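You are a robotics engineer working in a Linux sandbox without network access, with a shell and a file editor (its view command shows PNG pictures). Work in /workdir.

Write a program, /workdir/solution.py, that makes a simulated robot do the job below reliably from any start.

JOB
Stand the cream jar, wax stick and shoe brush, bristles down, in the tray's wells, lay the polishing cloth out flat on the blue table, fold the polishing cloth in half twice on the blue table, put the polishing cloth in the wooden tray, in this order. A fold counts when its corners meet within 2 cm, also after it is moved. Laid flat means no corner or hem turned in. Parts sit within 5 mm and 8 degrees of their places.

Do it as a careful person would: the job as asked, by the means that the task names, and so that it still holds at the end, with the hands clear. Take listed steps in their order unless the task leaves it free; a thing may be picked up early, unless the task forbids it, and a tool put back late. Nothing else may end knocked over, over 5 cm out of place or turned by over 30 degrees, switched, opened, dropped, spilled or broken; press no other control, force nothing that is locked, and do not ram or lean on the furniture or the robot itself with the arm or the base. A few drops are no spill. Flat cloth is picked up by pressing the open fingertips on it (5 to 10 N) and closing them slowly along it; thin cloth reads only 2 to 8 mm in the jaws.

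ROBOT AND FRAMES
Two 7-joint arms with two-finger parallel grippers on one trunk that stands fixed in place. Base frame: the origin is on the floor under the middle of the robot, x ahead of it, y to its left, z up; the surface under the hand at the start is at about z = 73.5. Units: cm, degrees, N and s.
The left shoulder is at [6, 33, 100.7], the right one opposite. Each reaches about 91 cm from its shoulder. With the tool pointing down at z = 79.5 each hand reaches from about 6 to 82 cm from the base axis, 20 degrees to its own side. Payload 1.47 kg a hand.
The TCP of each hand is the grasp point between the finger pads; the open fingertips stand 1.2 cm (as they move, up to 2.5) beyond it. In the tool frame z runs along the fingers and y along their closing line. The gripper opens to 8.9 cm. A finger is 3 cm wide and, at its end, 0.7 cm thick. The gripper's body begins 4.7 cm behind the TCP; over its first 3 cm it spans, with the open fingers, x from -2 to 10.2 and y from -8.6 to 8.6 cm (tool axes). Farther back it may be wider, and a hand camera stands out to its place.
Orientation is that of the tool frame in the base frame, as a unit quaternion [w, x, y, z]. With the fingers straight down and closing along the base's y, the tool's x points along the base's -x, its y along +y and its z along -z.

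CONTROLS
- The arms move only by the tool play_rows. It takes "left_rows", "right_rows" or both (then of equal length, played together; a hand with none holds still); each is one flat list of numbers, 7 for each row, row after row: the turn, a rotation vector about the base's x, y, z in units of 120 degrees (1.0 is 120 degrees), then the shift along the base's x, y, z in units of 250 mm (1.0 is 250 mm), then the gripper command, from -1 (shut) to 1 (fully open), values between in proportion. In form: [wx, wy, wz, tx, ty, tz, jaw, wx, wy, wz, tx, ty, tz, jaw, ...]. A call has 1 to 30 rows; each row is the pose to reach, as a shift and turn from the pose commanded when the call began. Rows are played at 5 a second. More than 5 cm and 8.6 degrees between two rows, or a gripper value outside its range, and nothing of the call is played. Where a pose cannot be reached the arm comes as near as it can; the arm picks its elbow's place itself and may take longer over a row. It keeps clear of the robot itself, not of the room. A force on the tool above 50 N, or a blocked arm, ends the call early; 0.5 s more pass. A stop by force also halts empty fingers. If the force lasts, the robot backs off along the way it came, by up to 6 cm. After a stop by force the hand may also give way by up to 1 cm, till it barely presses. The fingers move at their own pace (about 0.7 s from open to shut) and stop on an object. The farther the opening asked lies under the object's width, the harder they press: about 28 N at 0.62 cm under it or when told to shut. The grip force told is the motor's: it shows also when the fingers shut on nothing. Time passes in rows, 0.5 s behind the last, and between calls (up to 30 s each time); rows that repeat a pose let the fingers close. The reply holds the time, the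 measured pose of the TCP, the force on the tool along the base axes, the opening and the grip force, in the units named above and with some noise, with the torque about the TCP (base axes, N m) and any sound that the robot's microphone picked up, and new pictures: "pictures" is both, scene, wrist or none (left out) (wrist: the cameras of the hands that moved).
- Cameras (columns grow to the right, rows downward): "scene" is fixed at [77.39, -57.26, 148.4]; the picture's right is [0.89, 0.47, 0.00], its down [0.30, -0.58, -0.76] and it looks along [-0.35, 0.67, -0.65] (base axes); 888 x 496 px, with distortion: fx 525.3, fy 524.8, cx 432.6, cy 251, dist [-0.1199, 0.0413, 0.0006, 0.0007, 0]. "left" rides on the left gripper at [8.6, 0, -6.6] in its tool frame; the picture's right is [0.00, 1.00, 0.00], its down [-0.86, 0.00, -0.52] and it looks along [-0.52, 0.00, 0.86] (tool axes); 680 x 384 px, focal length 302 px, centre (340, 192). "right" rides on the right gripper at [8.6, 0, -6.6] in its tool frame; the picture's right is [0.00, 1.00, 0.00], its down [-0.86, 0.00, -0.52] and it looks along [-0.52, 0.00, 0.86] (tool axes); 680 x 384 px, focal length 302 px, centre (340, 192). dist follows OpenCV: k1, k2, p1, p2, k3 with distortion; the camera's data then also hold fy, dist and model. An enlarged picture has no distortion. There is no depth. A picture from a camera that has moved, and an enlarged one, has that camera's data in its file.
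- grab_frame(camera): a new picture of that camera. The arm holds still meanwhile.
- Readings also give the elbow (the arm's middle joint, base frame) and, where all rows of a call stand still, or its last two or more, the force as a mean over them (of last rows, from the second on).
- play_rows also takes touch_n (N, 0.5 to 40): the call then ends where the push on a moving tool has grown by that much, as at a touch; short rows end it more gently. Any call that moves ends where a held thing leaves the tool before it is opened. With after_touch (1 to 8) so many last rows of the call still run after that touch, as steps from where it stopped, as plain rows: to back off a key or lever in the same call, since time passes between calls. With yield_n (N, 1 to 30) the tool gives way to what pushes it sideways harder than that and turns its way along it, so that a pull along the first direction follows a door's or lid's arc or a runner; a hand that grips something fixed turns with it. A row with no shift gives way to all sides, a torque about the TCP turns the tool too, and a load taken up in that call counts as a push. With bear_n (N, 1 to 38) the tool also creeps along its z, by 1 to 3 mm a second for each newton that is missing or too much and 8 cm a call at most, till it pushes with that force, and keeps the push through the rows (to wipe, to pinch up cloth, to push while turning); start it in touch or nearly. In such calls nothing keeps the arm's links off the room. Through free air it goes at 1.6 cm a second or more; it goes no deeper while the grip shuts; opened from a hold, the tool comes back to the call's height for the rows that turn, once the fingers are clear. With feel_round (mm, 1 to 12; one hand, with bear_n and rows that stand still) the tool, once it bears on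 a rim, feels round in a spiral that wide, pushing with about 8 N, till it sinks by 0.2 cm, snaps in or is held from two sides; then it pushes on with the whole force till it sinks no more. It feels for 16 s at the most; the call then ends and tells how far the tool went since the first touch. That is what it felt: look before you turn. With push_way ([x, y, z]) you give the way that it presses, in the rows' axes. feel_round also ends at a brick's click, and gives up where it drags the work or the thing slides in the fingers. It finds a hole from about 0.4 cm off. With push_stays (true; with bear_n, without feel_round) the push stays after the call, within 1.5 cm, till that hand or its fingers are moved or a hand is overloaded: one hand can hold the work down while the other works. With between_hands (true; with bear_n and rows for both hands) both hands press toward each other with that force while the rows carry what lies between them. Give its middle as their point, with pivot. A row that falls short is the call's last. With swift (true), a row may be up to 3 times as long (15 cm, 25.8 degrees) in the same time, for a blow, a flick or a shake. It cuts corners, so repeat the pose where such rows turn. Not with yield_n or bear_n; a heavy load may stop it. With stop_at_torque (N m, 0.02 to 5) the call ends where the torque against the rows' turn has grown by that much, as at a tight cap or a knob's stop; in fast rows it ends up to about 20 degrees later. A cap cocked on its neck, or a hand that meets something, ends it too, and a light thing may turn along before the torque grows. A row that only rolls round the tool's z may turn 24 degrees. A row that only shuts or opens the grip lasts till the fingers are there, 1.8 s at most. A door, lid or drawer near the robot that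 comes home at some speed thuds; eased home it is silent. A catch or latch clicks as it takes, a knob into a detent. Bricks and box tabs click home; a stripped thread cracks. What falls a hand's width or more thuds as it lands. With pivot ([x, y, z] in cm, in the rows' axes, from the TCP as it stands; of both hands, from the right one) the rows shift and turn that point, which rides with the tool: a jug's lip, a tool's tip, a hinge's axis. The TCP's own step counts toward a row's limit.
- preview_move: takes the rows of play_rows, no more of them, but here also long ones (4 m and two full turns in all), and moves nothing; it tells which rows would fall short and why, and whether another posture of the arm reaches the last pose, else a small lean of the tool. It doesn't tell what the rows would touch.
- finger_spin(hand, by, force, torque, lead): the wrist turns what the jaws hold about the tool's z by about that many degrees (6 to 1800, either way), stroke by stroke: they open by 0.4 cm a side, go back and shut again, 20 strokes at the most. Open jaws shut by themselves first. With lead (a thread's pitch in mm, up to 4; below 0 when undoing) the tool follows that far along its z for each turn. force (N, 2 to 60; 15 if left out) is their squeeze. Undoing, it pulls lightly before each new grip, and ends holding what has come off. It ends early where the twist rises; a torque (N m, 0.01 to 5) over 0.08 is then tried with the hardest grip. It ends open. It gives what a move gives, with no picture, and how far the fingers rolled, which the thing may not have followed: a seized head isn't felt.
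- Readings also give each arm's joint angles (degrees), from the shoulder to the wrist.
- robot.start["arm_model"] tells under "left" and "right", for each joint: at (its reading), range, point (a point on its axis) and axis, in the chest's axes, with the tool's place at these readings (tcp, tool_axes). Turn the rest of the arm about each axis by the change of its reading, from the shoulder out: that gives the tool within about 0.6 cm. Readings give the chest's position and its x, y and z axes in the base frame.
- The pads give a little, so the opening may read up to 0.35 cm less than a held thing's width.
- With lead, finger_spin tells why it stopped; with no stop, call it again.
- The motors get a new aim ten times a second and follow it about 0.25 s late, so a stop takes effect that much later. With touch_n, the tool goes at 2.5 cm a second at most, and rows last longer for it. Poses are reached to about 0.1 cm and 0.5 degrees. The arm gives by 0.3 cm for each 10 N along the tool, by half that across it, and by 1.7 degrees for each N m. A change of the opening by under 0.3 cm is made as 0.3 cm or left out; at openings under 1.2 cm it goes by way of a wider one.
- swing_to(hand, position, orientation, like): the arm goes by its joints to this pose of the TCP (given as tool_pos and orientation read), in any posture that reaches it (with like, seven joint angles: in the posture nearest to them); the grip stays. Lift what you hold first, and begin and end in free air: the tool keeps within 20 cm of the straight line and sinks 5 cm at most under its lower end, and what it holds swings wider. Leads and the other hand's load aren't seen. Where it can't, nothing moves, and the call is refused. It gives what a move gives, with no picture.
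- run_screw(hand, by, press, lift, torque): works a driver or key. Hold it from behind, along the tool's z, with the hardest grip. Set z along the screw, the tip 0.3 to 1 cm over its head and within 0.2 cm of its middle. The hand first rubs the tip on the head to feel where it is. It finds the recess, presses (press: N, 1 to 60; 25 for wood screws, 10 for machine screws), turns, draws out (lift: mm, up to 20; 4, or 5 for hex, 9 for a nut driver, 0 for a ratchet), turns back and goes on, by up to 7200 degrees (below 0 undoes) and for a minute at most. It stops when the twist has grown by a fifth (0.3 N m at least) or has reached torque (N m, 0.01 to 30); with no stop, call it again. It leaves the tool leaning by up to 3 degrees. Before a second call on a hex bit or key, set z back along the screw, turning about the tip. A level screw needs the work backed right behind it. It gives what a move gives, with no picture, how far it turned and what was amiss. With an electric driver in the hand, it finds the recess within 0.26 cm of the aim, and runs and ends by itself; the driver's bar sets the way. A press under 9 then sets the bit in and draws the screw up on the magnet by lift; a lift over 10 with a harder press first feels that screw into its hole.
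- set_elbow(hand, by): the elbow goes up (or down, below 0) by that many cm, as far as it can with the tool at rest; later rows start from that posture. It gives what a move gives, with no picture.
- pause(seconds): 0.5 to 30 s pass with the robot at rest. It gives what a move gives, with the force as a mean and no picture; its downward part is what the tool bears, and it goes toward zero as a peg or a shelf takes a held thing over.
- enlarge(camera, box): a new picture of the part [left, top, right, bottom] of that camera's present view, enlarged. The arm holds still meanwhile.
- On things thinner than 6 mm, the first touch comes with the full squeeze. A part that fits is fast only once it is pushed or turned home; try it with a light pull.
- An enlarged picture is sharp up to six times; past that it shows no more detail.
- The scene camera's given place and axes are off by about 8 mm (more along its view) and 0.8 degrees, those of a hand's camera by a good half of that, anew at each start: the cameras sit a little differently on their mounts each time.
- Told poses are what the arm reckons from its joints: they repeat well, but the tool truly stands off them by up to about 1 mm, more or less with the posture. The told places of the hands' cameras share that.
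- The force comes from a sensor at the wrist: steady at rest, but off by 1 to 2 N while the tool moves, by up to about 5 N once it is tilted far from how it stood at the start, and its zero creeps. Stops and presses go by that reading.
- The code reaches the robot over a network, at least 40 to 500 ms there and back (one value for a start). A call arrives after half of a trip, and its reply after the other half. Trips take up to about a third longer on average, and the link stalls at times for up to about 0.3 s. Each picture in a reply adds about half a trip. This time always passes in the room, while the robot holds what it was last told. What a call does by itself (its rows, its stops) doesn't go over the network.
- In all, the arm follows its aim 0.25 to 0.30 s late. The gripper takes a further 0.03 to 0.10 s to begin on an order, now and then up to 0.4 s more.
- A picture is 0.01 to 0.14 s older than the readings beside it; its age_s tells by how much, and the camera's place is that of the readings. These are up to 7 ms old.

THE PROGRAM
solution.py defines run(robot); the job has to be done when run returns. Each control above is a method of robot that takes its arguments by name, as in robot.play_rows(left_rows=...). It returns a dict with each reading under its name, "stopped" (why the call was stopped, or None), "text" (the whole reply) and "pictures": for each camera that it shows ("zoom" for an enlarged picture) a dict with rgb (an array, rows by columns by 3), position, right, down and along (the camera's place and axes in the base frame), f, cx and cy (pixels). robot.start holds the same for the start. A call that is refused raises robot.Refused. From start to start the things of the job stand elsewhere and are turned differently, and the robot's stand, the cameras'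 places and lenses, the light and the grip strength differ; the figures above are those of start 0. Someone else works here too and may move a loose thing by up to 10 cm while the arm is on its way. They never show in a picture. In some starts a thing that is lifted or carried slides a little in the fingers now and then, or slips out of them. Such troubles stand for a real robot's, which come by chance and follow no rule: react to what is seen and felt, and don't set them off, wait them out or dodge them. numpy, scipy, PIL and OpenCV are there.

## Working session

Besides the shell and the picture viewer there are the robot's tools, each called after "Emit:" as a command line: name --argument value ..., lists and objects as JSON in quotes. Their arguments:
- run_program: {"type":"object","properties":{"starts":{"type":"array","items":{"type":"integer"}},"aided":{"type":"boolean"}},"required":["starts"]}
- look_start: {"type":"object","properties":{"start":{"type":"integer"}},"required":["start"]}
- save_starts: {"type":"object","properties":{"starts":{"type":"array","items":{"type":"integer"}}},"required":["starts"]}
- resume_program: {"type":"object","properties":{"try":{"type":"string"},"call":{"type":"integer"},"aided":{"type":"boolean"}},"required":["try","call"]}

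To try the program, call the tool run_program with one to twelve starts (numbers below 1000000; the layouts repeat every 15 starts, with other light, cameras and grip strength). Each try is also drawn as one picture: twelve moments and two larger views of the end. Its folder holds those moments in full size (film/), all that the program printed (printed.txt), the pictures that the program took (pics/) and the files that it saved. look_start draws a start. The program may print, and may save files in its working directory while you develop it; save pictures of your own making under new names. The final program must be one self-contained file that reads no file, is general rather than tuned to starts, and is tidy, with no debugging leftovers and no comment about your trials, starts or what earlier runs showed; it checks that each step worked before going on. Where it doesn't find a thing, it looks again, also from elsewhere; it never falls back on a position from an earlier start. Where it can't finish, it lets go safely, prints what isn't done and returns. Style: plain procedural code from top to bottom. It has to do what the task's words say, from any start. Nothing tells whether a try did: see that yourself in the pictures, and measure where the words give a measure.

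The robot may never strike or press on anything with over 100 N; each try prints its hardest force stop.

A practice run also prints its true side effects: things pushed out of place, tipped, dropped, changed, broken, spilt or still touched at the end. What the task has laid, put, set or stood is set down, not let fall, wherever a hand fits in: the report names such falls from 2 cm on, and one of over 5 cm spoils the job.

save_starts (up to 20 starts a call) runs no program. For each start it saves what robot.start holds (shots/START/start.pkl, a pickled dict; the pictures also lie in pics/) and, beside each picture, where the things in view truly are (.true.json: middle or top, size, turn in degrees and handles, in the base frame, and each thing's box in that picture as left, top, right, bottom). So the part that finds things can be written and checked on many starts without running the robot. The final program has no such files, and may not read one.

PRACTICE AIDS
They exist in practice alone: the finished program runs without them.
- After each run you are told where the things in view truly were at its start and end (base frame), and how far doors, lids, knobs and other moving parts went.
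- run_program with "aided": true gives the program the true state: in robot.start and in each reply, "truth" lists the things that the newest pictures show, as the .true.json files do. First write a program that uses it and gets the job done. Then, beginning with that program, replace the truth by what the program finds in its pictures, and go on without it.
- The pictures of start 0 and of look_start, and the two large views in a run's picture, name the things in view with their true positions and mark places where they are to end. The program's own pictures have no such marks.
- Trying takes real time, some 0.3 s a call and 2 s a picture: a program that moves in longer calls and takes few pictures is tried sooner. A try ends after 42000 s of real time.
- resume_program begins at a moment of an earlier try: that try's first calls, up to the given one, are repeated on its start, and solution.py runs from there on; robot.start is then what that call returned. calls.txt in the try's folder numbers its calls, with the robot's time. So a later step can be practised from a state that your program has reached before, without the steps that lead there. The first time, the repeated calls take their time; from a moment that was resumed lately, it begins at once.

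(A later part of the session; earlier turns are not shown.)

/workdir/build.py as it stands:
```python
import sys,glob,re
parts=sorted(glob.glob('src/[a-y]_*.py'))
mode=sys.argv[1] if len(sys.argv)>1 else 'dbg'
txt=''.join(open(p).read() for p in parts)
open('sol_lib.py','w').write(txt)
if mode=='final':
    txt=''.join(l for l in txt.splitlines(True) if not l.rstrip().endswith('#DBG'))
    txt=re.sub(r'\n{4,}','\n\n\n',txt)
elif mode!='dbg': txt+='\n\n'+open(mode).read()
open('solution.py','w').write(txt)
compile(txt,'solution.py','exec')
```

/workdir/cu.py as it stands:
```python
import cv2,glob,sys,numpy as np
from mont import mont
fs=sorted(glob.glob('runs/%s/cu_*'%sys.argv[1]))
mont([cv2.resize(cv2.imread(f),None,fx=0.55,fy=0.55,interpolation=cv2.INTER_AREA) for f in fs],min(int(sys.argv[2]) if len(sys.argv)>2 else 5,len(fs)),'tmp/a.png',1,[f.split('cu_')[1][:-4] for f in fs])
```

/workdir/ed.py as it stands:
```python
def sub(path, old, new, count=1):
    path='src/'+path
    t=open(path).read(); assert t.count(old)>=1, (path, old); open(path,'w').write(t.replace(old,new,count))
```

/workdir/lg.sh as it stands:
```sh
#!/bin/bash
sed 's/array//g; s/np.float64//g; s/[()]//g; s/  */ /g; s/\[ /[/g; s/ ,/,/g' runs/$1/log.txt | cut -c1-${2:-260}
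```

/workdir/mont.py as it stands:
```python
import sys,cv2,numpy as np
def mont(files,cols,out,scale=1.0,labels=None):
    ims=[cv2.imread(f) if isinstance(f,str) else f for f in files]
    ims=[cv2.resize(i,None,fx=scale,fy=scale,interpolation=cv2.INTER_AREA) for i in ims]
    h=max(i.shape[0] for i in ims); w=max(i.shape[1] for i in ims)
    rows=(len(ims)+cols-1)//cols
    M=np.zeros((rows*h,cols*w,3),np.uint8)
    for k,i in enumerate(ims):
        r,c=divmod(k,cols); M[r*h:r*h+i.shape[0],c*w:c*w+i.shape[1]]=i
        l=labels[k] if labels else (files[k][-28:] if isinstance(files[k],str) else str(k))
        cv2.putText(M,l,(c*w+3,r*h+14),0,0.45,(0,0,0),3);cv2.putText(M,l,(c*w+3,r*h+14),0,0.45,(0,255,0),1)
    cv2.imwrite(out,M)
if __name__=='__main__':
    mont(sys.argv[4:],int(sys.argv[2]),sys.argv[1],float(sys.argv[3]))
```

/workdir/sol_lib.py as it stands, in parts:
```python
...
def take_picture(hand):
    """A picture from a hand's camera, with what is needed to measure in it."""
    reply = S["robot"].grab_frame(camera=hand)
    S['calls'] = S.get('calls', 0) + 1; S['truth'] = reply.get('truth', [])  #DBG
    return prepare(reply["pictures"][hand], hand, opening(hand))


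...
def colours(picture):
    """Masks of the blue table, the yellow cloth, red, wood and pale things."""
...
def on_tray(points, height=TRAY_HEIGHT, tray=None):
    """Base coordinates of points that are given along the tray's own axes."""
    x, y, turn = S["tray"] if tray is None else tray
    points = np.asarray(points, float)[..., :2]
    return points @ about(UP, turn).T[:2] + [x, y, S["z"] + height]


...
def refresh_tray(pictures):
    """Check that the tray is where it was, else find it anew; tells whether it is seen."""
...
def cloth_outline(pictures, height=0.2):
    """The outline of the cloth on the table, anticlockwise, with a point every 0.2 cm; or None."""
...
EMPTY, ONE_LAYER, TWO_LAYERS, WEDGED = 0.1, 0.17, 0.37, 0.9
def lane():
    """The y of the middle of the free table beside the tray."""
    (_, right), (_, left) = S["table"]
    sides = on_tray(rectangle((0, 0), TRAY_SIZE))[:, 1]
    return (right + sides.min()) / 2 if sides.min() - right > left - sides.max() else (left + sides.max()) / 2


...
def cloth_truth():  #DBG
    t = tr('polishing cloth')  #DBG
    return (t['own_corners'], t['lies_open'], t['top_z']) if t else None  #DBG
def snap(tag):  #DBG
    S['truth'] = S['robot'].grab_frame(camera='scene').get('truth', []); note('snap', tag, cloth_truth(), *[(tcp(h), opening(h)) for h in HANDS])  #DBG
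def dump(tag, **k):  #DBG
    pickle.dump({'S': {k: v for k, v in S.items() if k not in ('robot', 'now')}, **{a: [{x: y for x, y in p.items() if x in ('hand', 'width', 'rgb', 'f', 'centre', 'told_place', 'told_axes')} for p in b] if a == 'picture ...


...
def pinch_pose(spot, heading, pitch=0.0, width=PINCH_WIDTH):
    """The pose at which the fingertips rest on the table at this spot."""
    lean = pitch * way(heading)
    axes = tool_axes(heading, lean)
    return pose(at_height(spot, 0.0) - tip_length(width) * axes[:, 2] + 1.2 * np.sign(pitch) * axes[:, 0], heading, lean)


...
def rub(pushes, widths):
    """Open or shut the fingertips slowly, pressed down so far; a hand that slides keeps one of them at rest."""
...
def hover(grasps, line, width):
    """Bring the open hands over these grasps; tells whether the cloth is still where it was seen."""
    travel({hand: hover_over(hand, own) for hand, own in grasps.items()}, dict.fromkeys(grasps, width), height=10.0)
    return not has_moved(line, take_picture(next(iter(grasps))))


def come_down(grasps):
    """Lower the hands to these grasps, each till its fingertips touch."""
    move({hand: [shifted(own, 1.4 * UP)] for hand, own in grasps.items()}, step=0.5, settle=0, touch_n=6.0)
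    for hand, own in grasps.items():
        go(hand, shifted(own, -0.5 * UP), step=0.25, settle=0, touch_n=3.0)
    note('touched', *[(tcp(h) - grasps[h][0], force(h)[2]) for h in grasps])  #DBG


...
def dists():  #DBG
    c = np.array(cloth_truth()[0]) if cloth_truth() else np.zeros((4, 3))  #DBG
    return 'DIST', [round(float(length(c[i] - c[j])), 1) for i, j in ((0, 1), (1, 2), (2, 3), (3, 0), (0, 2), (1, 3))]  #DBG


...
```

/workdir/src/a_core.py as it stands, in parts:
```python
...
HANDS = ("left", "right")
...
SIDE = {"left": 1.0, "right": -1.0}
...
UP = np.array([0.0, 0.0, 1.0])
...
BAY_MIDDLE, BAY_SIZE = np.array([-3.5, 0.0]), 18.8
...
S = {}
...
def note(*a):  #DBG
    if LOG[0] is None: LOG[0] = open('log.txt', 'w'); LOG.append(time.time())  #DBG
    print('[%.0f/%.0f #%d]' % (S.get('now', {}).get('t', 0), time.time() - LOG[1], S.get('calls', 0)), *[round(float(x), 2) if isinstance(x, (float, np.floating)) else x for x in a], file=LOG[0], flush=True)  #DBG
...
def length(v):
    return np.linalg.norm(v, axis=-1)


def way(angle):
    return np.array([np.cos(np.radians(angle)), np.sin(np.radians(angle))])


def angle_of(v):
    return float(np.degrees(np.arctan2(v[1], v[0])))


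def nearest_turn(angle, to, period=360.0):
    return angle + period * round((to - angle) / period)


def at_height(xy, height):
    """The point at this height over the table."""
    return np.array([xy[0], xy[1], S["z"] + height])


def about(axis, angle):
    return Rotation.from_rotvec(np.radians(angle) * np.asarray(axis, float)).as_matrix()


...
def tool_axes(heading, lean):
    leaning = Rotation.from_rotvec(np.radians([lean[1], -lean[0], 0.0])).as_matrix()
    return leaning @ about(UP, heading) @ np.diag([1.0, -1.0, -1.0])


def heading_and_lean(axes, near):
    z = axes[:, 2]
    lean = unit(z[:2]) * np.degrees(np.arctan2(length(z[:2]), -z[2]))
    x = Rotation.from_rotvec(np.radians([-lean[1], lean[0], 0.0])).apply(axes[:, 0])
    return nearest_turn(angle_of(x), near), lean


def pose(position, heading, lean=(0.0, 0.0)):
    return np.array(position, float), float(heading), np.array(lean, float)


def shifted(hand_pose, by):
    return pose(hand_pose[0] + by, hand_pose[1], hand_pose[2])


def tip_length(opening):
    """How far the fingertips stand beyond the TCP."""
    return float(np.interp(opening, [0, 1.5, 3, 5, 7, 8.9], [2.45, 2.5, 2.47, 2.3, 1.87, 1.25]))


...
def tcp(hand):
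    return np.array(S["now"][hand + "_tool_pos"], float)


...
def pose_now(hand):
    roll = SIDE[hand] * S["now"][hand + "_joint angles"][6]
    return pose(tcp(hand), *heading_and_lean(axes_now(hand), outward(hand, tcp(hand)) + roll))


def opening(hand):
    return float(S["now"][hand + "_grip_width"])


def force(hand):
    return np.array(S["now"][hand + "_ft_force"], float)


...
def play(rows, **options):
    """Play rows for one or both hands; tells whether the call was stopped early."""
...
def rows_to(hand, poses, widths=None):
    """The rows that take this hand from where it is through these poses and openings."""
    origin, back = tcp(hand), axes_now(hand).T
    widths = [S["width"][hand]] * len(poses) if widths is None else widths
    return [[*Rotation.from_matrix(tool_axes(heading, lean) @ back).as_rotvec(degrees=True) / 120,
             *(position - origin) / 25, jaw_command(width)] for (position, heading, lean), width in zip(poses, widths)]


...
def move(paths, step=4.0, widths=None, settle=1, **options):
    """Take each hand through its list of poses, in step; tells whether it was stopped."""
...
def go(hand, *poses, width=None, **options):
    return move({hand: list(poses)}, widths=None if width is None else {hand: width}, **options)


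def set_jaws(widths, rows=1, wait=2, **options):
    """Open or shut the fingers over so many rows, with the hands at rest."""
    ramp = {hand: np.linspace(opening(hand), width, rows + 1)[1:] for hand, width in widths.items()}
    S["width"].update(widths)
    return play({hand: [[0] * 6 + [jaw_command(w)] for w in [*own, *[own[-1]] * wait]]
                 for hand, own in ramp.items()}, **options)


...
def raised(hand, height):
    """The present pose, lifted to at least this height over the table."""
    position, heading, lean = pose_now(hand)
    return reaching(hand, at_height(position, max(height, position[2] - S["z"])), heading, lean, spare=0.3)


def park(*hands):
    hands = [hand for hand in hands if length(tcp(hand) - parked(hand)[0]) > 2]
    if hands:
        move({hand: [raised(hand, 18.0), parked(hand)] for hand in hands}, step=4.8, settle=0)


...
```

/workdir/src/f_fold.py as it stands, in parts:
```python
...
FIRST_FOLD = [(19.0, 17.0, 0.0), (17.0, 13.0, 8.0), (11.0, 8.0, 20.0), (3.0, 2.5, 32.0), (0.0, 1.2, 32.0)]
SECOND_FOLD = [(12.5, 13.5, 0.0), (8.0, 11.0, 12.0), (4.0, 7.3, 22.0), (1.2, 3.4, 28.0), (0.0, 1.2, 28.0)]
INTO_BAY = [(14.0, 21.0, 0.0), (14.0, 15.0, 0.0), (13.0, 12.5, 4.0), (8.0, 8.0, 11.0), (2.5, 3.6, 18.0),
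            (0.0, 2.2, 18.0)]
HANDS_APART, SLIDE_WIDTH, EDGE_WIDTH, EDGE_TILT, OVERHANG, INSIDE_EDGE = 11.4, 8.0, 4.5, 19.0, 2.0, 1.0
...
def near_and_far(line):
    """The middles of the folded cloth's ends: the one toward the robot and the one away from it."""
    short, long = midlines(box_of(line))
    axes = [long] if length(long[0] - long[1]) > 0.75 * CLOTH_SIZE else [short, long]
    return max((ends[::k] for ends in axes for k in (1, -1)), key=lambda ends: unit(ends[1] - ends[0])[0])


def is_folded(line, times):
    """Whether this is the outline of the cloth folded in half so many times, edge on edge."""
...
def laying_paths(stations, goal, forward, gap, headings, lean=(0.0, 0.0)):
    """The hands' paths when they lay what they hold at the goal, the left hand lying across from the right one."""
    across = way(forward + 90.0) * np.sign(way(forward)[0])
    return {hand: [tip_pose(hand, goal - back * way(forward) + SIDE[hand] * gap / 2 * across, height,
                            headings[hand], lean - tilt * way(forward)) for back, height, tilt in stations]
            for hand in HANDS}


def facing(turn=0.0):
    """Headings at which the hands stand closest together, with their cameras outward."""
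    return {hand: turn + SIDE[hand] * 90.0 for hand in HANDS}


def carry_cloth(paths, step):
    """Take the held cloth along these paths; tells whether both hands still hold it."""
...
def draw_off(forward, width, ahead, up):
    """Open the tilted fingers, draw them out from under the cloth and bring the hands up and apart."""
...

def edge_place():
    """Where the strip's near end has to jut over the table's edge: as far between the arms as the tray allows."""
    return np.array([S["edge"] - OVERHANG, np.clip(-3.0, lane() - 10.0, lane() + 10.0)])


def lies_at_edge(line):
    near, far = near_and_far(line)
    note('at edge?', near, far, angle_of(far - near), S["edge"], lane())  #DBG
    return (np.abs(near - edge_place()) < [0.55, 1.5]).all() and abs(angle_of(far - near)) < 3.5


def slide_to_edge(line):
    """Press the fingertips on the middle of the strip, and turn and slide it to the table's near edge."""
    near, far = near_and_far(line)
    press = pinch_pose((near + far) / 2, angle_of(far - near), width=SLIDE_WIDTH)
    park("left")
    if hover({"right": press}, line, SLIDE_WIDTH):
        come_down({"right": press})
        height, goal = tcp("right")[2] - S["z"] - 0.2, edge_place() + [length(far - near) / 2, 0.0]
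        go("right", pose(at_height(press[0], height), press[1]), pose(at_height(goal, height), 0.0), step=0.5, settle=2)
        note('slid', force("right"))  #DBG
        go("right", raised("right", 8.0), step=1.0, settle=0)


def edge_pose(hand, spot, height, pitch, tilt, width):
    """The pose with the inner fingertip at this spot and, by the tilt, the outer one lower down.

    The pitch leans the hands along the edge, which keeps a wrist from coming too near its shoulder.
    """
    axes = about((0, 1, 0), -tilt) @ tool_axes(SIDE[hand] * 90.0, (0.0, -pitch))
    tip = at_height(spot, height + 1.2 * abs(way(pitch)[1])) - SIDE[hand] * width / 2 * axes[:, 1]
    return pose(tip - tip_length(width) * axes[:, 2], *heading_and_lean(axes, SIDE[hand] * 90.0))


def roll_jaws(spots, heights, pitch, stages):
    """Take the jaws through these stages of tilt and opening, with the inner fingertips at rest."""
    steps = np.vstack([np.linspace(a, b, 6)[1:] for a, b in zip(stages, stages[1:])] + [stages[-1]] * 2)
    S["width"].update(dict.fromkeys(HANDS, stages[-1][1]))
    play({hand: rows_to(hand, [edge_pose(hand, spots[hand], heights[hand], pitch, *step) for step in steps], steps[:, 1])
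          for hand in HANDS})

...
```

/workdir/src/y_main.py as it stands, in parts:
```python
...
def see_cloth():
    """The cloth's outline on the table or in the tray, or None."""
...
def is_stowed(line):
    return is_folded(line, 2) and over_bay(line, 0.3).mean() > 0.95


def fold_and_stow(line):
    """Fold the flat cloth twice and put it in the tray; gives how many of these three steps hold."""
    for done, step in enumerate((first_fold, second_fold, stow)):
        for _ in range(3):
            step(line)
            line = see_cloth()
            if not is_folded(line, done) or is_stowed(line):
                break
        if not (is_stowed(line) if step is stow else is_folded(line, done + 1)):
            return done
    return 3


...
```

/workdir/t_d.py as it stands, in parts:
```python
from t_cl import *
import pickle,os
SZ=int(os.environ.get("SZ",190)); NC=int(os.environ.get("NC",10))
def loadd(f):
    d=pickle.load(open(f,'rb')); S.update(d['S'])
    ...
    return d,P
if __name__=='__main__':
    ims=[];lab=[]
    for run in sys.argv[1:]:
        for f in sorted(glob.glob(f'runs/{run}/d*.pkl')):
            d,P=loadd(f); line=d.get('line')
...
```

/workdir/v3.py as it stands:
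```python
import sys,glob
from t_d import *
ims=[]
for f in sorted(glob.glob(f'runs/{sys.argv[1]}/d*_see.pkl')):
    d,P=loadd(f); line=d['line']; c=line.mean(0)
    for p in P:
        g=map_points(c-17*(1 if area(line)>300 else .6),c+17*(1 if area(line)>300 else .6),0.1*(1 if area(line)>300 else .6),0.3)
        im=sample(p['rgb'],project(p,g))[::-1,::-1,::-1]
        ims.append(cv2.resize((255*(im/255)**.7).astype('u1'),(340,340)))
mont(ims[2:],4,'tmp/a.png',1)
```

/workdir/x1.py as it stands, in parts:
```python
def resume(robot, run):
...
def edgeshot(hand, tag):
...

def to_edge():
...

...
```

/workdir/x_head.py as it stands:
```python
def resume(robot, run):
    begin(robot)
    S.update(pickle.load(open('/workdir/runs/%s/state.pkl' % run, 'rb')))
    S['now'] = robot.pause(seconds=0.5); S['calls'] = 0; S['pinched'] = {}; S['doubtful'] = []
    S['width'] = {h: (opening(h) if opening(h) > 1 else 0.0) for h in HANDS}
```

View /workdir/tmp/a.png

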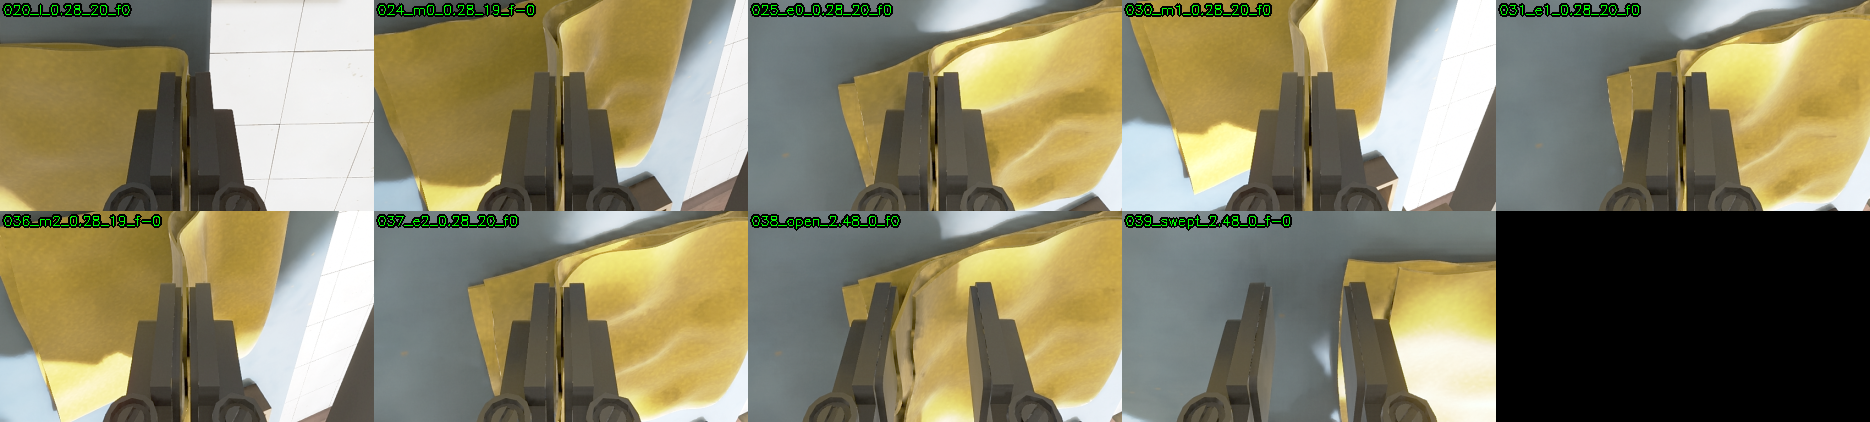

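```bash
cd /workdir && python3 - <<'E'
from ed import sub
t=open('src/f_fold.py').read()
a=t.index('def edge_place'); 
t=t[:a]+'''def edge_place():
    """Where the cloth's near end has to jut over the table's edge: as far between the arms as the tray allows."""
    return np.array([S["edge"] - OVERHANG, np.clip(-3.0, lane() - 10.0, lane() + 10.0)])


def edge_lean():
    """How the hands lean along the table's edge, so that neither wrist comes too near its shoulder."""
    y = edge_place()[1]
    return np.array([0.0, 2.0 * (y - np.clip(y, -3.0, 3.0))])


def lies_at_edge(line):
    near, far = near_and_far(line)
    note('at edge?', near, far, angle_of(far - near), S["edge"], lane())  #DBG
    return (np.abs(near - edge_place()) < [0.55, 1.5]).all() and abs(angle_of(far - near)) < 3.5


def slide_to_edge(line):
    """Press the fingertips on the middle of the folded cloth, and turn and slide it to the table's near edge."""
    near, far = near_and_far(line)
    press = pinch_pose((near + far) / 2, angle_of(far - near), width=SLIDE_WIDTH)
    park("left")
    if hover({"right": press}, line, SLIDE_WIDTH):
        come_down({"right": press})
        height, goal = tcp("right")[2] - S["z"] - 0.2, edge_place() + [length(far - near) / 2, 0.0]
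        go("right", pose(at_height(press[0], height), press[1]), pose(at_height(goal, height), 0.0), step=0.5, settle=2)
        note('slid', force("right"))  #DBG
        go("right", raised("right", 8.0), step=1.0, settle=0)


def edge_pose(hand, tip, tilt, width):
    """The pose with the inner fingertip resting on this point and, by the tilt, the outer one lower down."""
    axes = about((0, 1, 0), -tilt) @ tool_axes(SIDE[hand] * 90.0, edge_lean())
    offset = axes @ [0.0, SIDE[hand] * width / 2, tip_length(width)] - 1.2 * abs(axes[2, 0]) * UP
    return pose(tip - offset, *heading_and_lean(axes, SIDE[hand] * 90.0))


def roll_jaws(tips, stages):
    """Take the jaws through these stages of tilt and opening, with the inner fingertips at rest."""
    steps = np.vstack([np.linspace(a, b, 6)[1:] for a, b in zip(stages, stages[1:])] + [stages[-1]] * 2)
    S["width"].update(dict.fromkeys(HANDS, stages[-1][1]))
    play({hand: rows_to(hand, [edge_pose(hand, tip, *step) for step in steps], steps[:, 1]) for hand, tip in tips.items()})


def take_at_edge(line, least, most):
    """Pin the cloth inside the table's edge and roll its jutting end up into the jaws.

    Tells whether both jaws then read as they should with all layers in them; else it lets go.
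    """
    near, _ = near_and_far(line)
    tips = {hand: at_height((S["edge"] + INSIDE_EDGE, near[1] + SIDE[hand] * HANDS_APART / 2), 0.0) for hand in HANDS}
    if not hover({hand: edge_pose(hand, tips[hand] - 2.0 * UP, 0.0, EDGE_WIDTH) for hand in HANDS}, line, EDGE_WIDTH):
        return False
    grasps = {hand: edge_pose(hand, tips[hand], EDGE_TILT, EDGE_WIDTH) for hand in HANDS}
    come_down(grasps)
    note('arms', *[(S['now'][h + '_joint angles'], S['now'][h + '_elbow']) for h in HANDS])  #DBG
    tips = {hand: at_height(tips[hand], tcp(hand)[2] - grasps[hand][0][2]) for hand in HANDS}
    if max(tip[2] for tip in tips.values()) < S["z"] + 1.4:
        roll_jaws(tips, [(EDGE_TILT, EDGE_WIDTH), (EDGE_TILT, tips["left"][0] - near[0] - 0.6),
                         (0.0, INSIDE_EDGE + 0.3), (0.0, 0.0)])
        note('closed', *[(opening(h), force(h)) for h in grasps])  #DBG
        move({hand: [shifted(pose_now(hand), 1.5 * UP)] for hand in HANDS}, step=0.5, settle=2)
        note('lifted', *[(opening(h), force(h)) for h in grasps])  #DBG
        if all(least <= opening(hand) < most for hand in HANDS):
            return True
        roll_jaws(tips, [(0.0, 0.0), (0.0, 0.0), (0.0, EDGE_WIDTH)])
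    move({hand: [pose(at_height(tcp(hand), 9.0), SIDE[hand] * 90.0)] for hand in HANDS}, step=1.0, settle=0)
    return False


def end_paths(stations, goal, forward=0.0):
    """The paths of the hands that hold an end of the folded cloth."""
    return laying_paths(stations, goal, forward, HANDS_APART, facing(nearest_turn(forward, 0.0, 180.0)), edge_lean())


def far_end():
    """The middle of the held strip's far end, as it lies on the table; or None."""
    pictures = [take_picture(hand) for hand in HANDS]
    line = cloth_outline(pictures, 0.3)
    dump('far', pictures=pictures, line=line, truth=cloth_truth())  #DBG
    if line is None or not 12.0 < line[:, 0].max() - tcp("left")[0] < 20.0:
        return None
    short = line[:, 0].max() - line[:, 0]
    y = np.percentile(line[(short > 2.0) & (short < 6.0), 1], [25, 75]).mean()
    end = line[(short < 3.0) & (np.abs(line[:, 1] - y) < 6.0), 0]
    note('far end', np.median(end), y, cloth_truth())  #DBG
    return np.array([np.median(end), y]) if len(end) else None


def second_fold(line):
    """Lift the strip's near end, see where its far end then lies and lay the one on the other."""
    near, far = near_and_far(line)
    held = np.array([S["edge"] + INSIDE_EDGE, near[1]])
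    if not (take_at_edge(line, ONE_LAYER, TWO_LAYERS) and carry_cloth(end_paths(LIFT_END, held), 1.5)):
        return
    end = far_end()
    end = held + [19.0, 0.0] if end is None else end
    lying = angle_of(end - held)
    goal, forward = end - (held[0] - near[0] - 0.3) * way(lying), lying + angle_of(far - near)
    if carry_cloth(end_paths(SECOND_FOLD, goal, forward), 1.2):
        set_jaws(dict.fromkeys(HANDS, 2.5), wait=1)
        for station, gap, step in (((-4.0, 1.1, 0.0), 0.0, 0.6), ((-4.0, 7.0, 0.0), 0.0, 2.0), ((0.0, 12.0, 0.0), 10.0, 3.0)):
            move(laying_paths([station], goal, forward, HANDS_APART + gap, facing(forward)), step=step, settle=0)


def into_bay(stations):
    return end_paths(stations, on_tray(BAY_MIDDLE + [-4.8, 0.0])[:2], S["tray"][2] + 180.0)


def stow(line):
    """Take the folded cloth by its crease, see where the tray is and lay the cloth in its bay."""
    held = np.array([S["edge"] + INSIDE_EDGE, near_and_far(line)[0][1]])
    if not (take_at_edge(line, TWO_LAYERS, 1.5) and carry_cloth(end_paths(LIFT_CREASE, held), 2.0)
            and carry_cloth(into_bay(INTO_BAY[:1]), 2.0)):
        return
    pictures = [take_picture(hand) for hand in HANDS]
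    dump('hang', pictures=pictures)  #DBG
    for picture in pictures:
        picture["clear"] &= ~ndimage.binary_dilation(colours(picture)["cloth"], iterations=6)
    refresh_tray(pictures)
    if carry_cloth(into_bay(INTO_BAY), 1.5):
        draw_off(S["tray"][2] + 180.0, EDGE_WIDTH, 1.5, 2.5)
'''
t=t.replace('''SECOND_FOLD = [(12.5, 13.5, 0.0), (8.0, 11.0, 12.0), (4.0, 7.3, 22.0), (1.2, 3.4, 28.0), (0.0, 1.2, 28.0)]
''','''LIFT_END = [(0.5, 5.0, 0.0), (2.0, 12.5, 0.0), (-3.0, 12.5, 0.0)]
SECOND_FOLD = [(12.0, 12.5, 0.0), (8.0, 10.7, 12.0), (4.0, 7.3, 22.0), (1.1, 3.6, 22.0), (0.0, 1.4, 22.0)]
LIFT_CREASE = [(-2.0, 6.0, 0.0), (-7.0, 13.0, 0.0), (-9.0, 21.0, 0.0)]
''')
open('src/f_fold.py','w').write(t)
sub('y_main.py','''    for done, step in enumerate((first_fold, second_fold, stow)):
        for _ in range(3):
            step(line)
''','''    for done, step in enumerate((first_fold, second_fold, stow)):
        for _ in range(6 if done else 3):
            (slide_to_edge if done and not lies_at_edge(line) else step)(line)
''')
E
cat x_head.py xl3.py - > x1.py <<'E'
def run(robot):
    resume(robot, '020_start5')
    line = to_edge()
    second_fold(line); line = see_cloth(); is_folded(line, 2)
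    line = to_edge()
    stow(line); line = see_cloth(); note(is_stowed(line))
E
python3 build.py x1.py
```

```text
(no output)
```

Emit:
resume_program --try "038_start5" --call 200 --aided true

```text
start 5: the program ran to its end; ended at 551 s after 75 calls; force stops 0; side effects: none; picture: runs/050_start5/film.png
truly, at the start (base frame, cm): shoe brush middle [73.2, 22.4, 75.2], turned 158.0 degrees; cream jar middle [67.4, 2.7, 75.5], turned -8.0 degrees; wax stick middle [73.4, 12.5, 76.4], turned -149.0 degrees; polishing cloth middle [78.1, -8.3, 75.5], its own corners [[72.6, 1.1, 73.6], [76.4, -8.7, 73.6], [87.0, -17.2, 69.8], [72.0, -7.4, 73.6]], 24% lying open; blue table top [59.0, 0.5, 73.5], turned 0.0 degrees; wooden tray top [48.5, 20.0, 74.1], turned -90.0 degrees; ninth strap end middle [58.6, -38.8, 82.3], turned to 125.0 degrees (shut 0.0, open 125.0); small punch middle [39.8, 40.0, 76.5], turned -90.0 degrees; small punch middle [44.2, 40.0, 76.5], turned -90.0 degrees; small punch middle [35.4, 40.0, 76.5], turned -90.0 degrees; first strap end middle [62.2, -38.3, 82.2], turned to 125.0 degrees (shut 0.0, open 125.0); medium punch middle [48.6, 40.0, 76.5], turned -90.0 degrees; wooden tray middle [52.0, 20.0, 74.8], turned -90.0 degrees; medium punch middle [37.6, 44.0, 76.5], turned -90.0 degrees; large punch middle [42.0, 44.0, 76.5], turned -90.0 degrees; medium punch middle [46.4, 44.0, 76.5], turned -90.0 degrees
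truly, at the end (base frame, cm): shoe brush middle [61.8, 24.6, 75.8], turned 90.0 degrees; cream jar middle [61.8, 16.9, 76.1], turned -98.0 degrees; wax stick middle [61.8, 12.2, 77.0], turned 121.0 degrees; polishing cloth middle [48.9, 20.9, 75.1], its own corners [[51.4, 13.6, 74.5], [55.9, 13.9, 74.2], [57.0, 18.2, 74.2], [56.7, 16.2, 74.2]], 26% lying open; blue table top [59.0, 0.5, 73.5], turned 0.0 degrees; wooden tray top [48.5, 20.0, 74.1], turned -90.0 degrees; small punch middle [44.2, 40.0, 76.5], turned -90.0 degrees; medium punch middle [48.6, 40.0, 76.5], turned -90.0 degrees; small punch middle [39.8, 40.0, 76.5], turned -90.0 degrees; small punch middle [50.8, 44.0, 76.5], turned -90.0 degrees; medium punch middle [46.4, 44.0, 76.5], turned -90.0 degrees; small punch middle [35.4, 40.0, 76.5], turned -90.0 degrees; large punch middle [42.0, 44.0, 76.5], turned -90.0 degrees; medium punch middle [37.6, 44.0, 76.5], turned -90.0 degrees; wooden tray middle [52.0, 20.0, 74.8], turned -90.0 degrees; punch rack middle [42.0, 42.0, 74.6], turned -90.0 degrees
truly, parts that move: ninth strap end turns from 0 (shut) to 125 (open) degrees: 125 at the start, 125 to 125 on the way, 125 at the end; first strap end turns from 0 (shut) to 125 (open) degrees: 125 at the start, 125 to 125 on the way, 125 at the end; eighth strap end turns from 0 (shut) to 125 (open) degrees: 125 at the start, 125 to 125 on the way, 125 at the end; second strap end turns from 0 (shut) to 125 (open) degrees: 125 at the start, 125 to 125 on the way, 125 at the end; third strap end turns from 0 (shut) to 125 (open) degrees: 125 at the start, 125 to 125 on the way, 125 at the end; seventh strap end turns from 0 (shut) to 125 (open) degrees: 125 at the start, 125 to 125 on the way,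 125 at the end; fourth strap end turns from 0 (shut) to 125 (open) degrees: 125 at the start, 125 to 125 on the way, 125 at the end; sixth strap end turns from 0 (shut) to 125 (open) degrees: 125 at the start, 125 to 125 on the way, 125 at the end
```

```bash
cd /workdir && ./lg.sh 050_start5 200 | tail -n +10; python3 v3.py 050_start5
```

```text
[431/31 #13] 'DIST', [29.0, 0.6, 29.1, 1.0, 29.6, 28.5]
[431/31 #13] at edge? [32.32 -2.71] [62.48 -3.49] -1.48 34.07 -10.9
[436/35 #15] bare 0.0
[446/48 #18] touched [-0.02, -0., 0.2 ], 1.1 [0.02, 0.02, 0.21], 1.8
[446/48 #18] arms [111.1, 19.4, -54.3, 152.9, -6.8, 5.7, 156.3], [5.4, 19.72, 127.29] [-59.3, -18.3, 116.5, 161.6, 13.9, -0.2, 135.5], [4.18, -20.81, 127.81]
[450/67 #19] closed 0.28, [-0.7, 0.6, 3.4] 0.28, [-2.2, 0.5, 8.5]
[451/76 #20] lifted 0.28, [0.2, 0.3, 0. ] 0.28, [0., 0.4, -0.1]
[455/93 #21] snap carried [[54.5, -10.9, 73.6], [38.0, -9.9, 86.8], [38.1, -9.9, 88.0], [53.7, -11.7, 74.0]], 0.31, 88.2 [38.07, 3.02, 88.38], 0.28 [38.12, -8.41, 88.48], 0.28
[455/93 #21] 'DIST', [21.2, 1.2, 21.0, 1.2, 21.8, 20.3]
[455/97 #23] far end 54.8 -4.3 [[54.5, -10.9, 73.6], [38.0, -9.9, 86.8], [38.1, -9.9, 88.0], [53.7, -11.7, 74.0]], 0.31, 88.2
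[461/123 #24] snap carried [[54.5, -10.9, 73.6], [51.8, -11.3, 75.6], [52.4, -11.3, 76.7], [53.8, -11.6, 74.1]], 0.26, 76.7 [53.82, 1.42, 77.17], 0.28 [52.68, -9.82, 77.13], 0.28
[461/123 #24] 'DIST', [3.4, 1.3, 3.0, 1.1, 3.8, 2.5]
[472/140 #29] unwind left [77.7, -8.8, -33.0, 122.4, -36.3, 47.3, 65.0] [-11.4, -10.4, 26.4, 124.5, -6.4, 35.1, 20.0]
[474/142 #29] unwind right [-19.2, -35.3, 31.4, 145.4, 19.4, 35.8, -0.6] [44.9, -10.2, -27.2, 123.6, -21.7, 37.5, 30.9]
[476/144 #31] LOOK [[54.5, -10.9, 73.6], [53.0, -11.6, 74.4], [54.4, -11.7, 74.0], [53.8, -11.6, 73.9]], 0.26, 75.8
[476/144 #31] near edge 34.02 127
[476/145 #31] folded? 2 15.22 15.42 223.62 'DIST', [1.8, 1.5, 0.6, 1.0, 0.9, 0.9]
[478/146 #34] LOOK [[54.5, -10.9, 73.6], [53.0, -11.6, 74.4], [54.4, -11.7, 74.0], [53.8, -11.6, 73.9]], 0.26, 75.8
[478/146 #34] near edge 34.03 129
[478/146 #34] 'DIST', [1.8, 1.5, 0.6, 1.0, 0.9, 0.9]
[478/146 #34] at edge? [39.76 -3.28] [55.13 -4.36] -4.03 34.03 -10.9
[484/151 #37] bare 0.0
[490/161 #39] touched [0.03, 0., 0.47], 1.9
[494/185 #40] slid [1.4 -0.1 3.5]
[499/193 #44] LOOK [[47.3, -9.6, 73.6], [45.8, -10.4, 74.4], [47.3, -10.4, 73.9], [46.6, -10.4, 73.8]], 0.27, 75.8
[499/193 #44] near edge 34.04 98
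[499/193 #44] 'DIST', [1.9, 1.6, 0.7, 1.1, 0.9, 1.0]
[499/193 #44] at edge? [31.9 -3.05] [47.3 -3.05] 0.0 34.04 -10.9
[504/196 #46] bare 0.0
[514/216 #49] touched [0., -0.03, 0.32], 1.4 [0.09, -0.01, 0.46], 2.8
[514/216 #49] arms [110.6, 19.2, -53.8, 152.3, -7.1, 6.4, 156.7], [5.51, 19.71, 127.31] [-56.2, -19.0, 115.2, 161.4, 23.0, 0.9, 128.7], [3.5, -20.69, 127.7]
[518/245 #50] closed 0.71, [-1.3, 0., 6.4] 1.08, [-1.3, 1.2, 5. ]
[520/258 #51] lifted 0.41, [0.2, -2., 0.1] 1.04, [0.1, 2.8, -0.4]
[523/283 #52] snap carried [[41.9, -8.6, 81.1], [44.8, -9.5, 82.8], [44.6, -6.2, 79.6], [44.5, -6.6, 79.7]], 0.08, 96.4 [44.13, 2.71, 97.03], 0.41 [44.1, -8.74, 97.03], 1.04
[523/283 #52] 'DIST', [3.5, 4.6, 0.4, 3.6, 3.9, 4.3]
[527/307 #53] snap carried [[54.9, 14.5, 81.1], [58.6, 13.6, 82.9], [57.9, 17.0, 79.3], [57.6, 16.8, 79.5]], 0.09, 96.3 [57.69, 25.69, 96.82], 0.41 [57.45, 14.24, 96.99], 1.04
[527/307 #53] 'DIST', [4.2, 5.0, 0.4, 3.9, 4.3, 4.8]
[527/311 #55] tray [52.04 20.03 0.04] 0.82
[533/342 #56] snap carried [[51.2, 13.6, 74.6], [55.7, 14.0, 74.2], [57.0, 18.3, 74.2], [56.7, 16.2, 74.2]], 0.23, 77.5 [42.98, 25.7, 78.1 ], 0.41 [43.06, 14.29, 77.95], 0.99
[533/342 #56] 'DIST', [4.5, 4.5, 2.1, 6.1, 7.5, 2.4]
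[542/358 #60] unwind left [106.9, -14.8, -58.7, 121.3, -45.5, 52.6, 71.0] [-11.4, -10.4, 26.4, 124.5, -6.4, 35.1, 20.0]
[546/360 #60] unwind right [-10.2, -32.6, 23.3, 145.5, 9.6, 34.9, 6.8] [44.9, -10.2, -27.2, 123.6, -21.7, 37.5, 30.9]
[548/362 #62] LOOK [[51.4, 13.6, 74.5], [55.9, 13.9, 74.2], [57.0, 18.2, 74.2], [56.7, 16.2, 74.2]], 0.26, 76.8
[548/362 #62] near edge 34.02 125
[550/365 #65] LOOK [[51.4, 13.6, 74.5], [55.9, 13.9, 74.2], [57.0, 18.2, 74.2], [56.7, 16.2, 74.2]], 0.26, 76.8
[550/365 #65] tray [51.99 20. 0.04] 0.86
[550/365 #65] folded? 2 15.32 15.78 218.93 'DIST', [4.5, 4.4, 2.0, 5.9, 7.3, 2.4]
[550/365 #65] True
```

View /workdir/tmp/a.png

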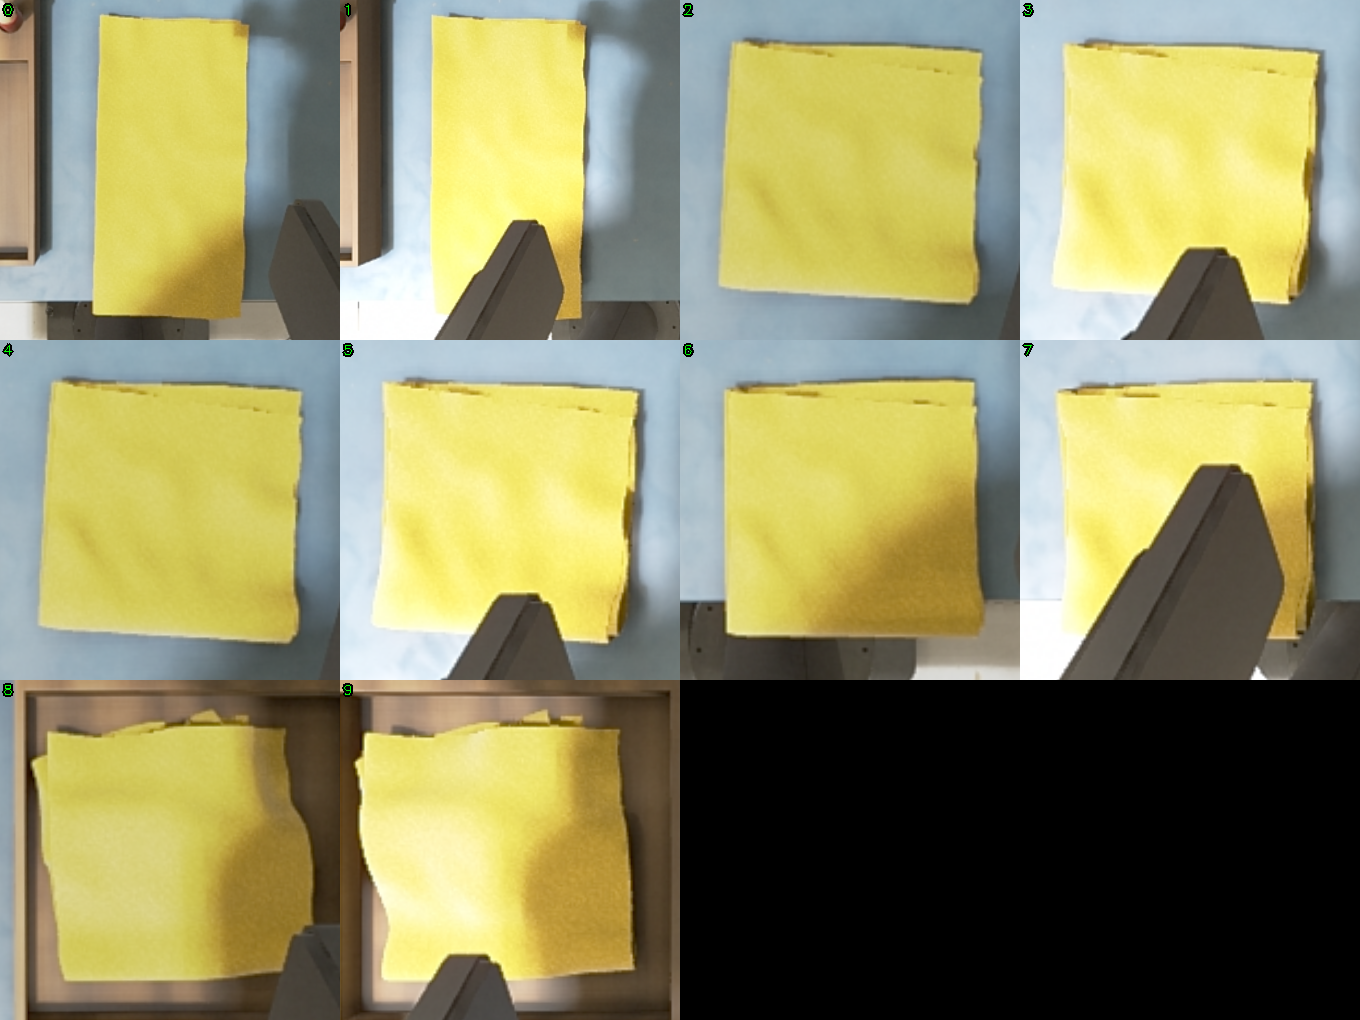

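```bash
cd /workdir && sed -n 228,238p runs/050_start5/calls.txt; cat >> xl3.py <<'E'

def scoop(line, bite=3.0, w=4.5, roll=4.0, push=0.35, shots=True):
    near, far = near_and_far(line); forward = angle_of(far - near)
    middle = near + (bite - w / 2) * way(forward)
    grasps = {h: pose(*pinch_pose(middle + SIDE[h] * HANDS_APART / 2 * way(forward + 90), forward + SIDE[h] * 90, width=w)[:2], roll * way(forward)) for h in HANDS}
    hover(grasps, line, w); come_down(grasps)
    S['pinched'] = {h: (w, -SIDE[h]) for h in HANDS}
    if shots:
        edgeshot('right', 'a')
        rub(dict.fromkeys(HANDS, push), np.linspace(w, 2.2, 5)); edgeshot('right', 'b')
        rub(dict.fromkeys(HANDS, 0), np.linspace(2.2, 1.3, 3)); edgeshot('right', 'c')
        rub(dict.fromkeys(HANDS, 0), np.linspace(1.3, 0, 3)); edgeshot('right', 'd')
    else: rub(dict.fromkeys(HANDS, push), np.linspace(w, 0, 10))
    note('closed', *[(opening(h), force(h)) for h in grasps])
    move({hand: [shifted(pose_now(hand), 1.5 * UP)] for hand in HANDS}, step=0.5, settle=2)
    snap('lifted'); note(dists()); edgeshot('right', 'l'); edgeshot('left', 'll')
    return near + bite * way(forward), forward

def rest_of_stow(held, forward):
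    carry_cloth(end_paths(LIFT_CREASE, held, forward), 2.0); edgeshot('right', 'h'); edgeshot('left', 'hl')
    carry_cloth(into_bay(INTO_BAY[:1]), 2.0)
    carry_cloth(into_bay(INTO_BAY), 1.5); edgeshot('right', 'e')
    draw_off(S["tray"][2] + 180.0, EDGE_WIDTH, 1.5, 2.5)
    line = see_cloth(); note(is_stowed(line))
E
cat x_head.py xl3.py - > x1.py <<'E'
def run(robot):
    resume(robot, '020_start5')
    line = see_cloth(); note(dists())
    rest_of_stow(*scoop(line))
E
python3 build.py x1.py
```

```text
228 462.4 s play_rows
229 464.4 s play_rows
230 465.6 s play_rows
231 467.1 s play_rows
232 471.6 s play_rows
233 474.3 s swing_to
234 476.1 s swing_to
235 476.2 s grab_frame
236 476.5 s grab_frame
237 478.2 s play_rows
238 478.3 s grab_frame
```

Emit:
resume_program --try "050_start5" --call 234 --aided true

```text
start 5: the program ran to its end; ended at 528 s after 38 calls; force stops 0; side effects: none; picture: runs/051_start5/film.png
truly, at the start (base frame, cm): shoe brush middle [73.2, 22.4, 75.2], turned 158.0 degrees; cream jar middle [67.4, 2.7, 75.5], turned -8.0 degrees; wax stick middle [73.4, 12.5, 76.4], turned -149.0 degrees; polishing cloth middle [78.1, -8.3, 75.5], its own corners [[72.6, 1.1, 73.6], [76.4, -8.7, 73.6], [87.0, -17.2, 69.8], [72.0, -7.4, 73.6]], 24% lying open; blue table top [59.0, 0.5, 73.5], turned 0.0 degrees; wooden tray top [48.5, 20.0, 74.1], turned -90.0 degrees; ninth strap end middle [58.6, -38.8, 82.3], turned to 125.0 degrees (shut 0.0, open 125.0); small punch middle [39.8, 40.0, 76.5], turned -90.0 degrees; small punch middle [44.2, 40.0, 76.5], turned -90.0 degrees; small punch middle [35.4, 40.0, 76.5], turned -90.0 degrees; first strap end middle [62.2, -38.3, 82.2], turned to 125.0 degrees (shut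 0.0, open 125.0); medium punch middle [48.6, 40.0, 76.5], turned -90.0 degrees; wooden tray middle [52.0, 20.0, 74.8], turned -90.0 degrees; medium punch middle [37.6, 44.0, 76.5], turned -90.0 degrees; large punch middle [42.0, 44.0, 76.5], turned -90.0 degrees; medium punch middle [46.4, 44.0, 76.5], turned -90.0 degrees
truly, at the end (base frame, cm): shoe brush middle [61.8, 24.6, 75.8], turned 90.0 degrees; cream jar middle [61.8, 16.9, 76.1], turned -98.0 degrees; wax stick middle [61.8, 12.2, 77.0], turned 121.0 degrees; polishing cloth middle [48.5, 19.8, 74.9], its own corners [[47.2, 19.1, 74.2], [54.2, 12.6, 74.6], [55.7, 13.0, 74.3], [55.6, 12.4, 74.2]], 25% lying open; blue table top [59.0, 0.5, 73.5], turned 0.0 degrees; wooden tray top [48.5, 20.0, 74.1], turned -90.0 degrees; small punch middle [44.2, 40.0, 76.5], turned -90.0 degrees; medium punch middle [48.6, 40.0, 76.5], turned -90.0 degrees; small punch middle [39.8, 40.0, 76.5], turned -90.0 degrees; small punch middle [50.8, 44.0, 76.5], turned -90.0 degrees; medium punch middle [46.4, 44.0, 76.5], turned -90.0 degrees; small punch middle [35.4, 40.0, 76.5], turned -90.0 degrees; large punch middle [42.0, 44.0, 76.5], turned -90.0 degrees; medium punch middle [37.6, 44.0, 76.5], turned -90.0 degrees; wooden tray middle [52.0, 20.0, 74.8], turned -90.0 degrees; punch rack middle [42.0, 42.0, 74.6], turned -90.0 degrees
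truly, parts that move: ninth strap end turns from 0 (shut) to 125 (open) degrees: 125 at the start, 125 to 125 on the way, 125 at the end; first strap end turns from 0 (shut) to 125 (open) degrees: 125 at the start, 125 to 125 on the way, 125 at the end; eighth strap end turns from 0 (shut) to 125 (open) degrees: 125 at the start, 125 to 125 on the way, 125 at the end; second strap end turns from 0 (shut) to 125 (open) degrees: 125 at the start, 125 to 125 on the way, 125 at the end; third strap end turns from 0 (shut) to 125 (open) degrees: 125 at the start, 125 to 125 on the way, 125 at the end; seventh strap end turns from 0 (shut) to 125 (open) degrees: 125 at the start, 125 to 125 on the way, 125 at the end; fourth strap end turns from 0 (shut) to 125 (open) degrees: 125 at the start, 125 to 125 on the way, 125 at the end; sixth strap end turns from 0 (shut) to 125 (open) degrees: 125 at the start, 125 to 125 on the way, 125 at the end
```

```bash
cd /workdir; ./lg.sh 051_start5 200 | tail -n +3; python3 cu.py 051_start5 5
```

```text
[479/0 #3] 'DIST', [1.8, 1.5, 0.6, 1.0, 0.9, 0.9]
[484/4 #5] bare 0.0
[491/29 #8] touched [0.06, 0.02, 0.24], 0.6 [0.07, 0.03, 0.39], 2.2
[498/90 #11] closed 0.52, [-1.1, -0.2, 5.8] 0.76, [-1.8, 2.3, 9.4]
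[500/107 #12] snap lifted [[54.3, -11.2, 73.6], [52.5, -11.8, 74.3], [54.1, -12.0, 73.8], [53.6, -12.0, 73.8]], 0.23, 76.9 [42.98, 2.09, 77.46], 0.36 [42.34, -9.15, 77.52], 0.48
[500/107 #12] 'DIST', [2.0, 1.7, 0.5, 1.1, 0.8, 1.2]
[505/140 #13] snap carried [[50.4, -10.6, 80.9], [53.1, -10.8, 83.4], [53.2, -10.8, 81.7], [53.1, -11.3, 81.7]], 0.07, 96.2 [51.97, 1.6, 96.92], 0.36 [51.29, -9.68, 96.91], 0.48
[505/140 #13] 'DIST', [3.7, 1.7, 0.5, 2.9, 2.9, 1.8]
[509/170 #14] snap carried [[56.3, 13.5, 80.9], [59.3, 13.4, 83.4], [59.3, 13.4, 81.6], [59.2, 12.9, 81.6]], 0.07, 96.3 [57.86, 25.57, 96.91], 0.36 [57.53, 14.17, 96.9 ], 0.48
[509/170 #14] 'DIST', [3.9, 1.8, 0.5, 3.0, 3.1, 1.9]
[514/207 #15] snap carried [[47.2, 19.1, 74.2], [54.1, 12.6, 74.6], [55.6, 13.0, 74.4], [55.6, 12.4, 74.2]], 0.22, 77.5 [42.92, 25.74, 78.01], 0.36 [43.03, 14.41, 78.16], 0.48
[514/207 #15] 'DIST', [9.5, 1.6, 0.6, 10.7, 10.4, 1.6]
[525/234 #21] LOOK [[47.2, 19.1, 74.2], [54.2, 12.6, 74.6], [55.7, 13.0, 74.3], [55.6, 12.4, 74.2]], 0.25, 76.4
[525/234 #21] near edge 34.01 112
[528/236 #24] LOOK [[47.2, 19.1, 74.2], [54.2, 12.6, 74.6], [55.7, 13.0, 74.3], [55.6, 12.4, 74.2]], 0.25, 76.4
[528/236 #24] tray [51.98 20. 0.04] 0.81
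[528/236 #24] folded? 2 15.0 15.0 211.75 'DIST', [9.6, 1.6, 0.6, 10.7, 10.5, 1.5]
[528/236 #24] True
```

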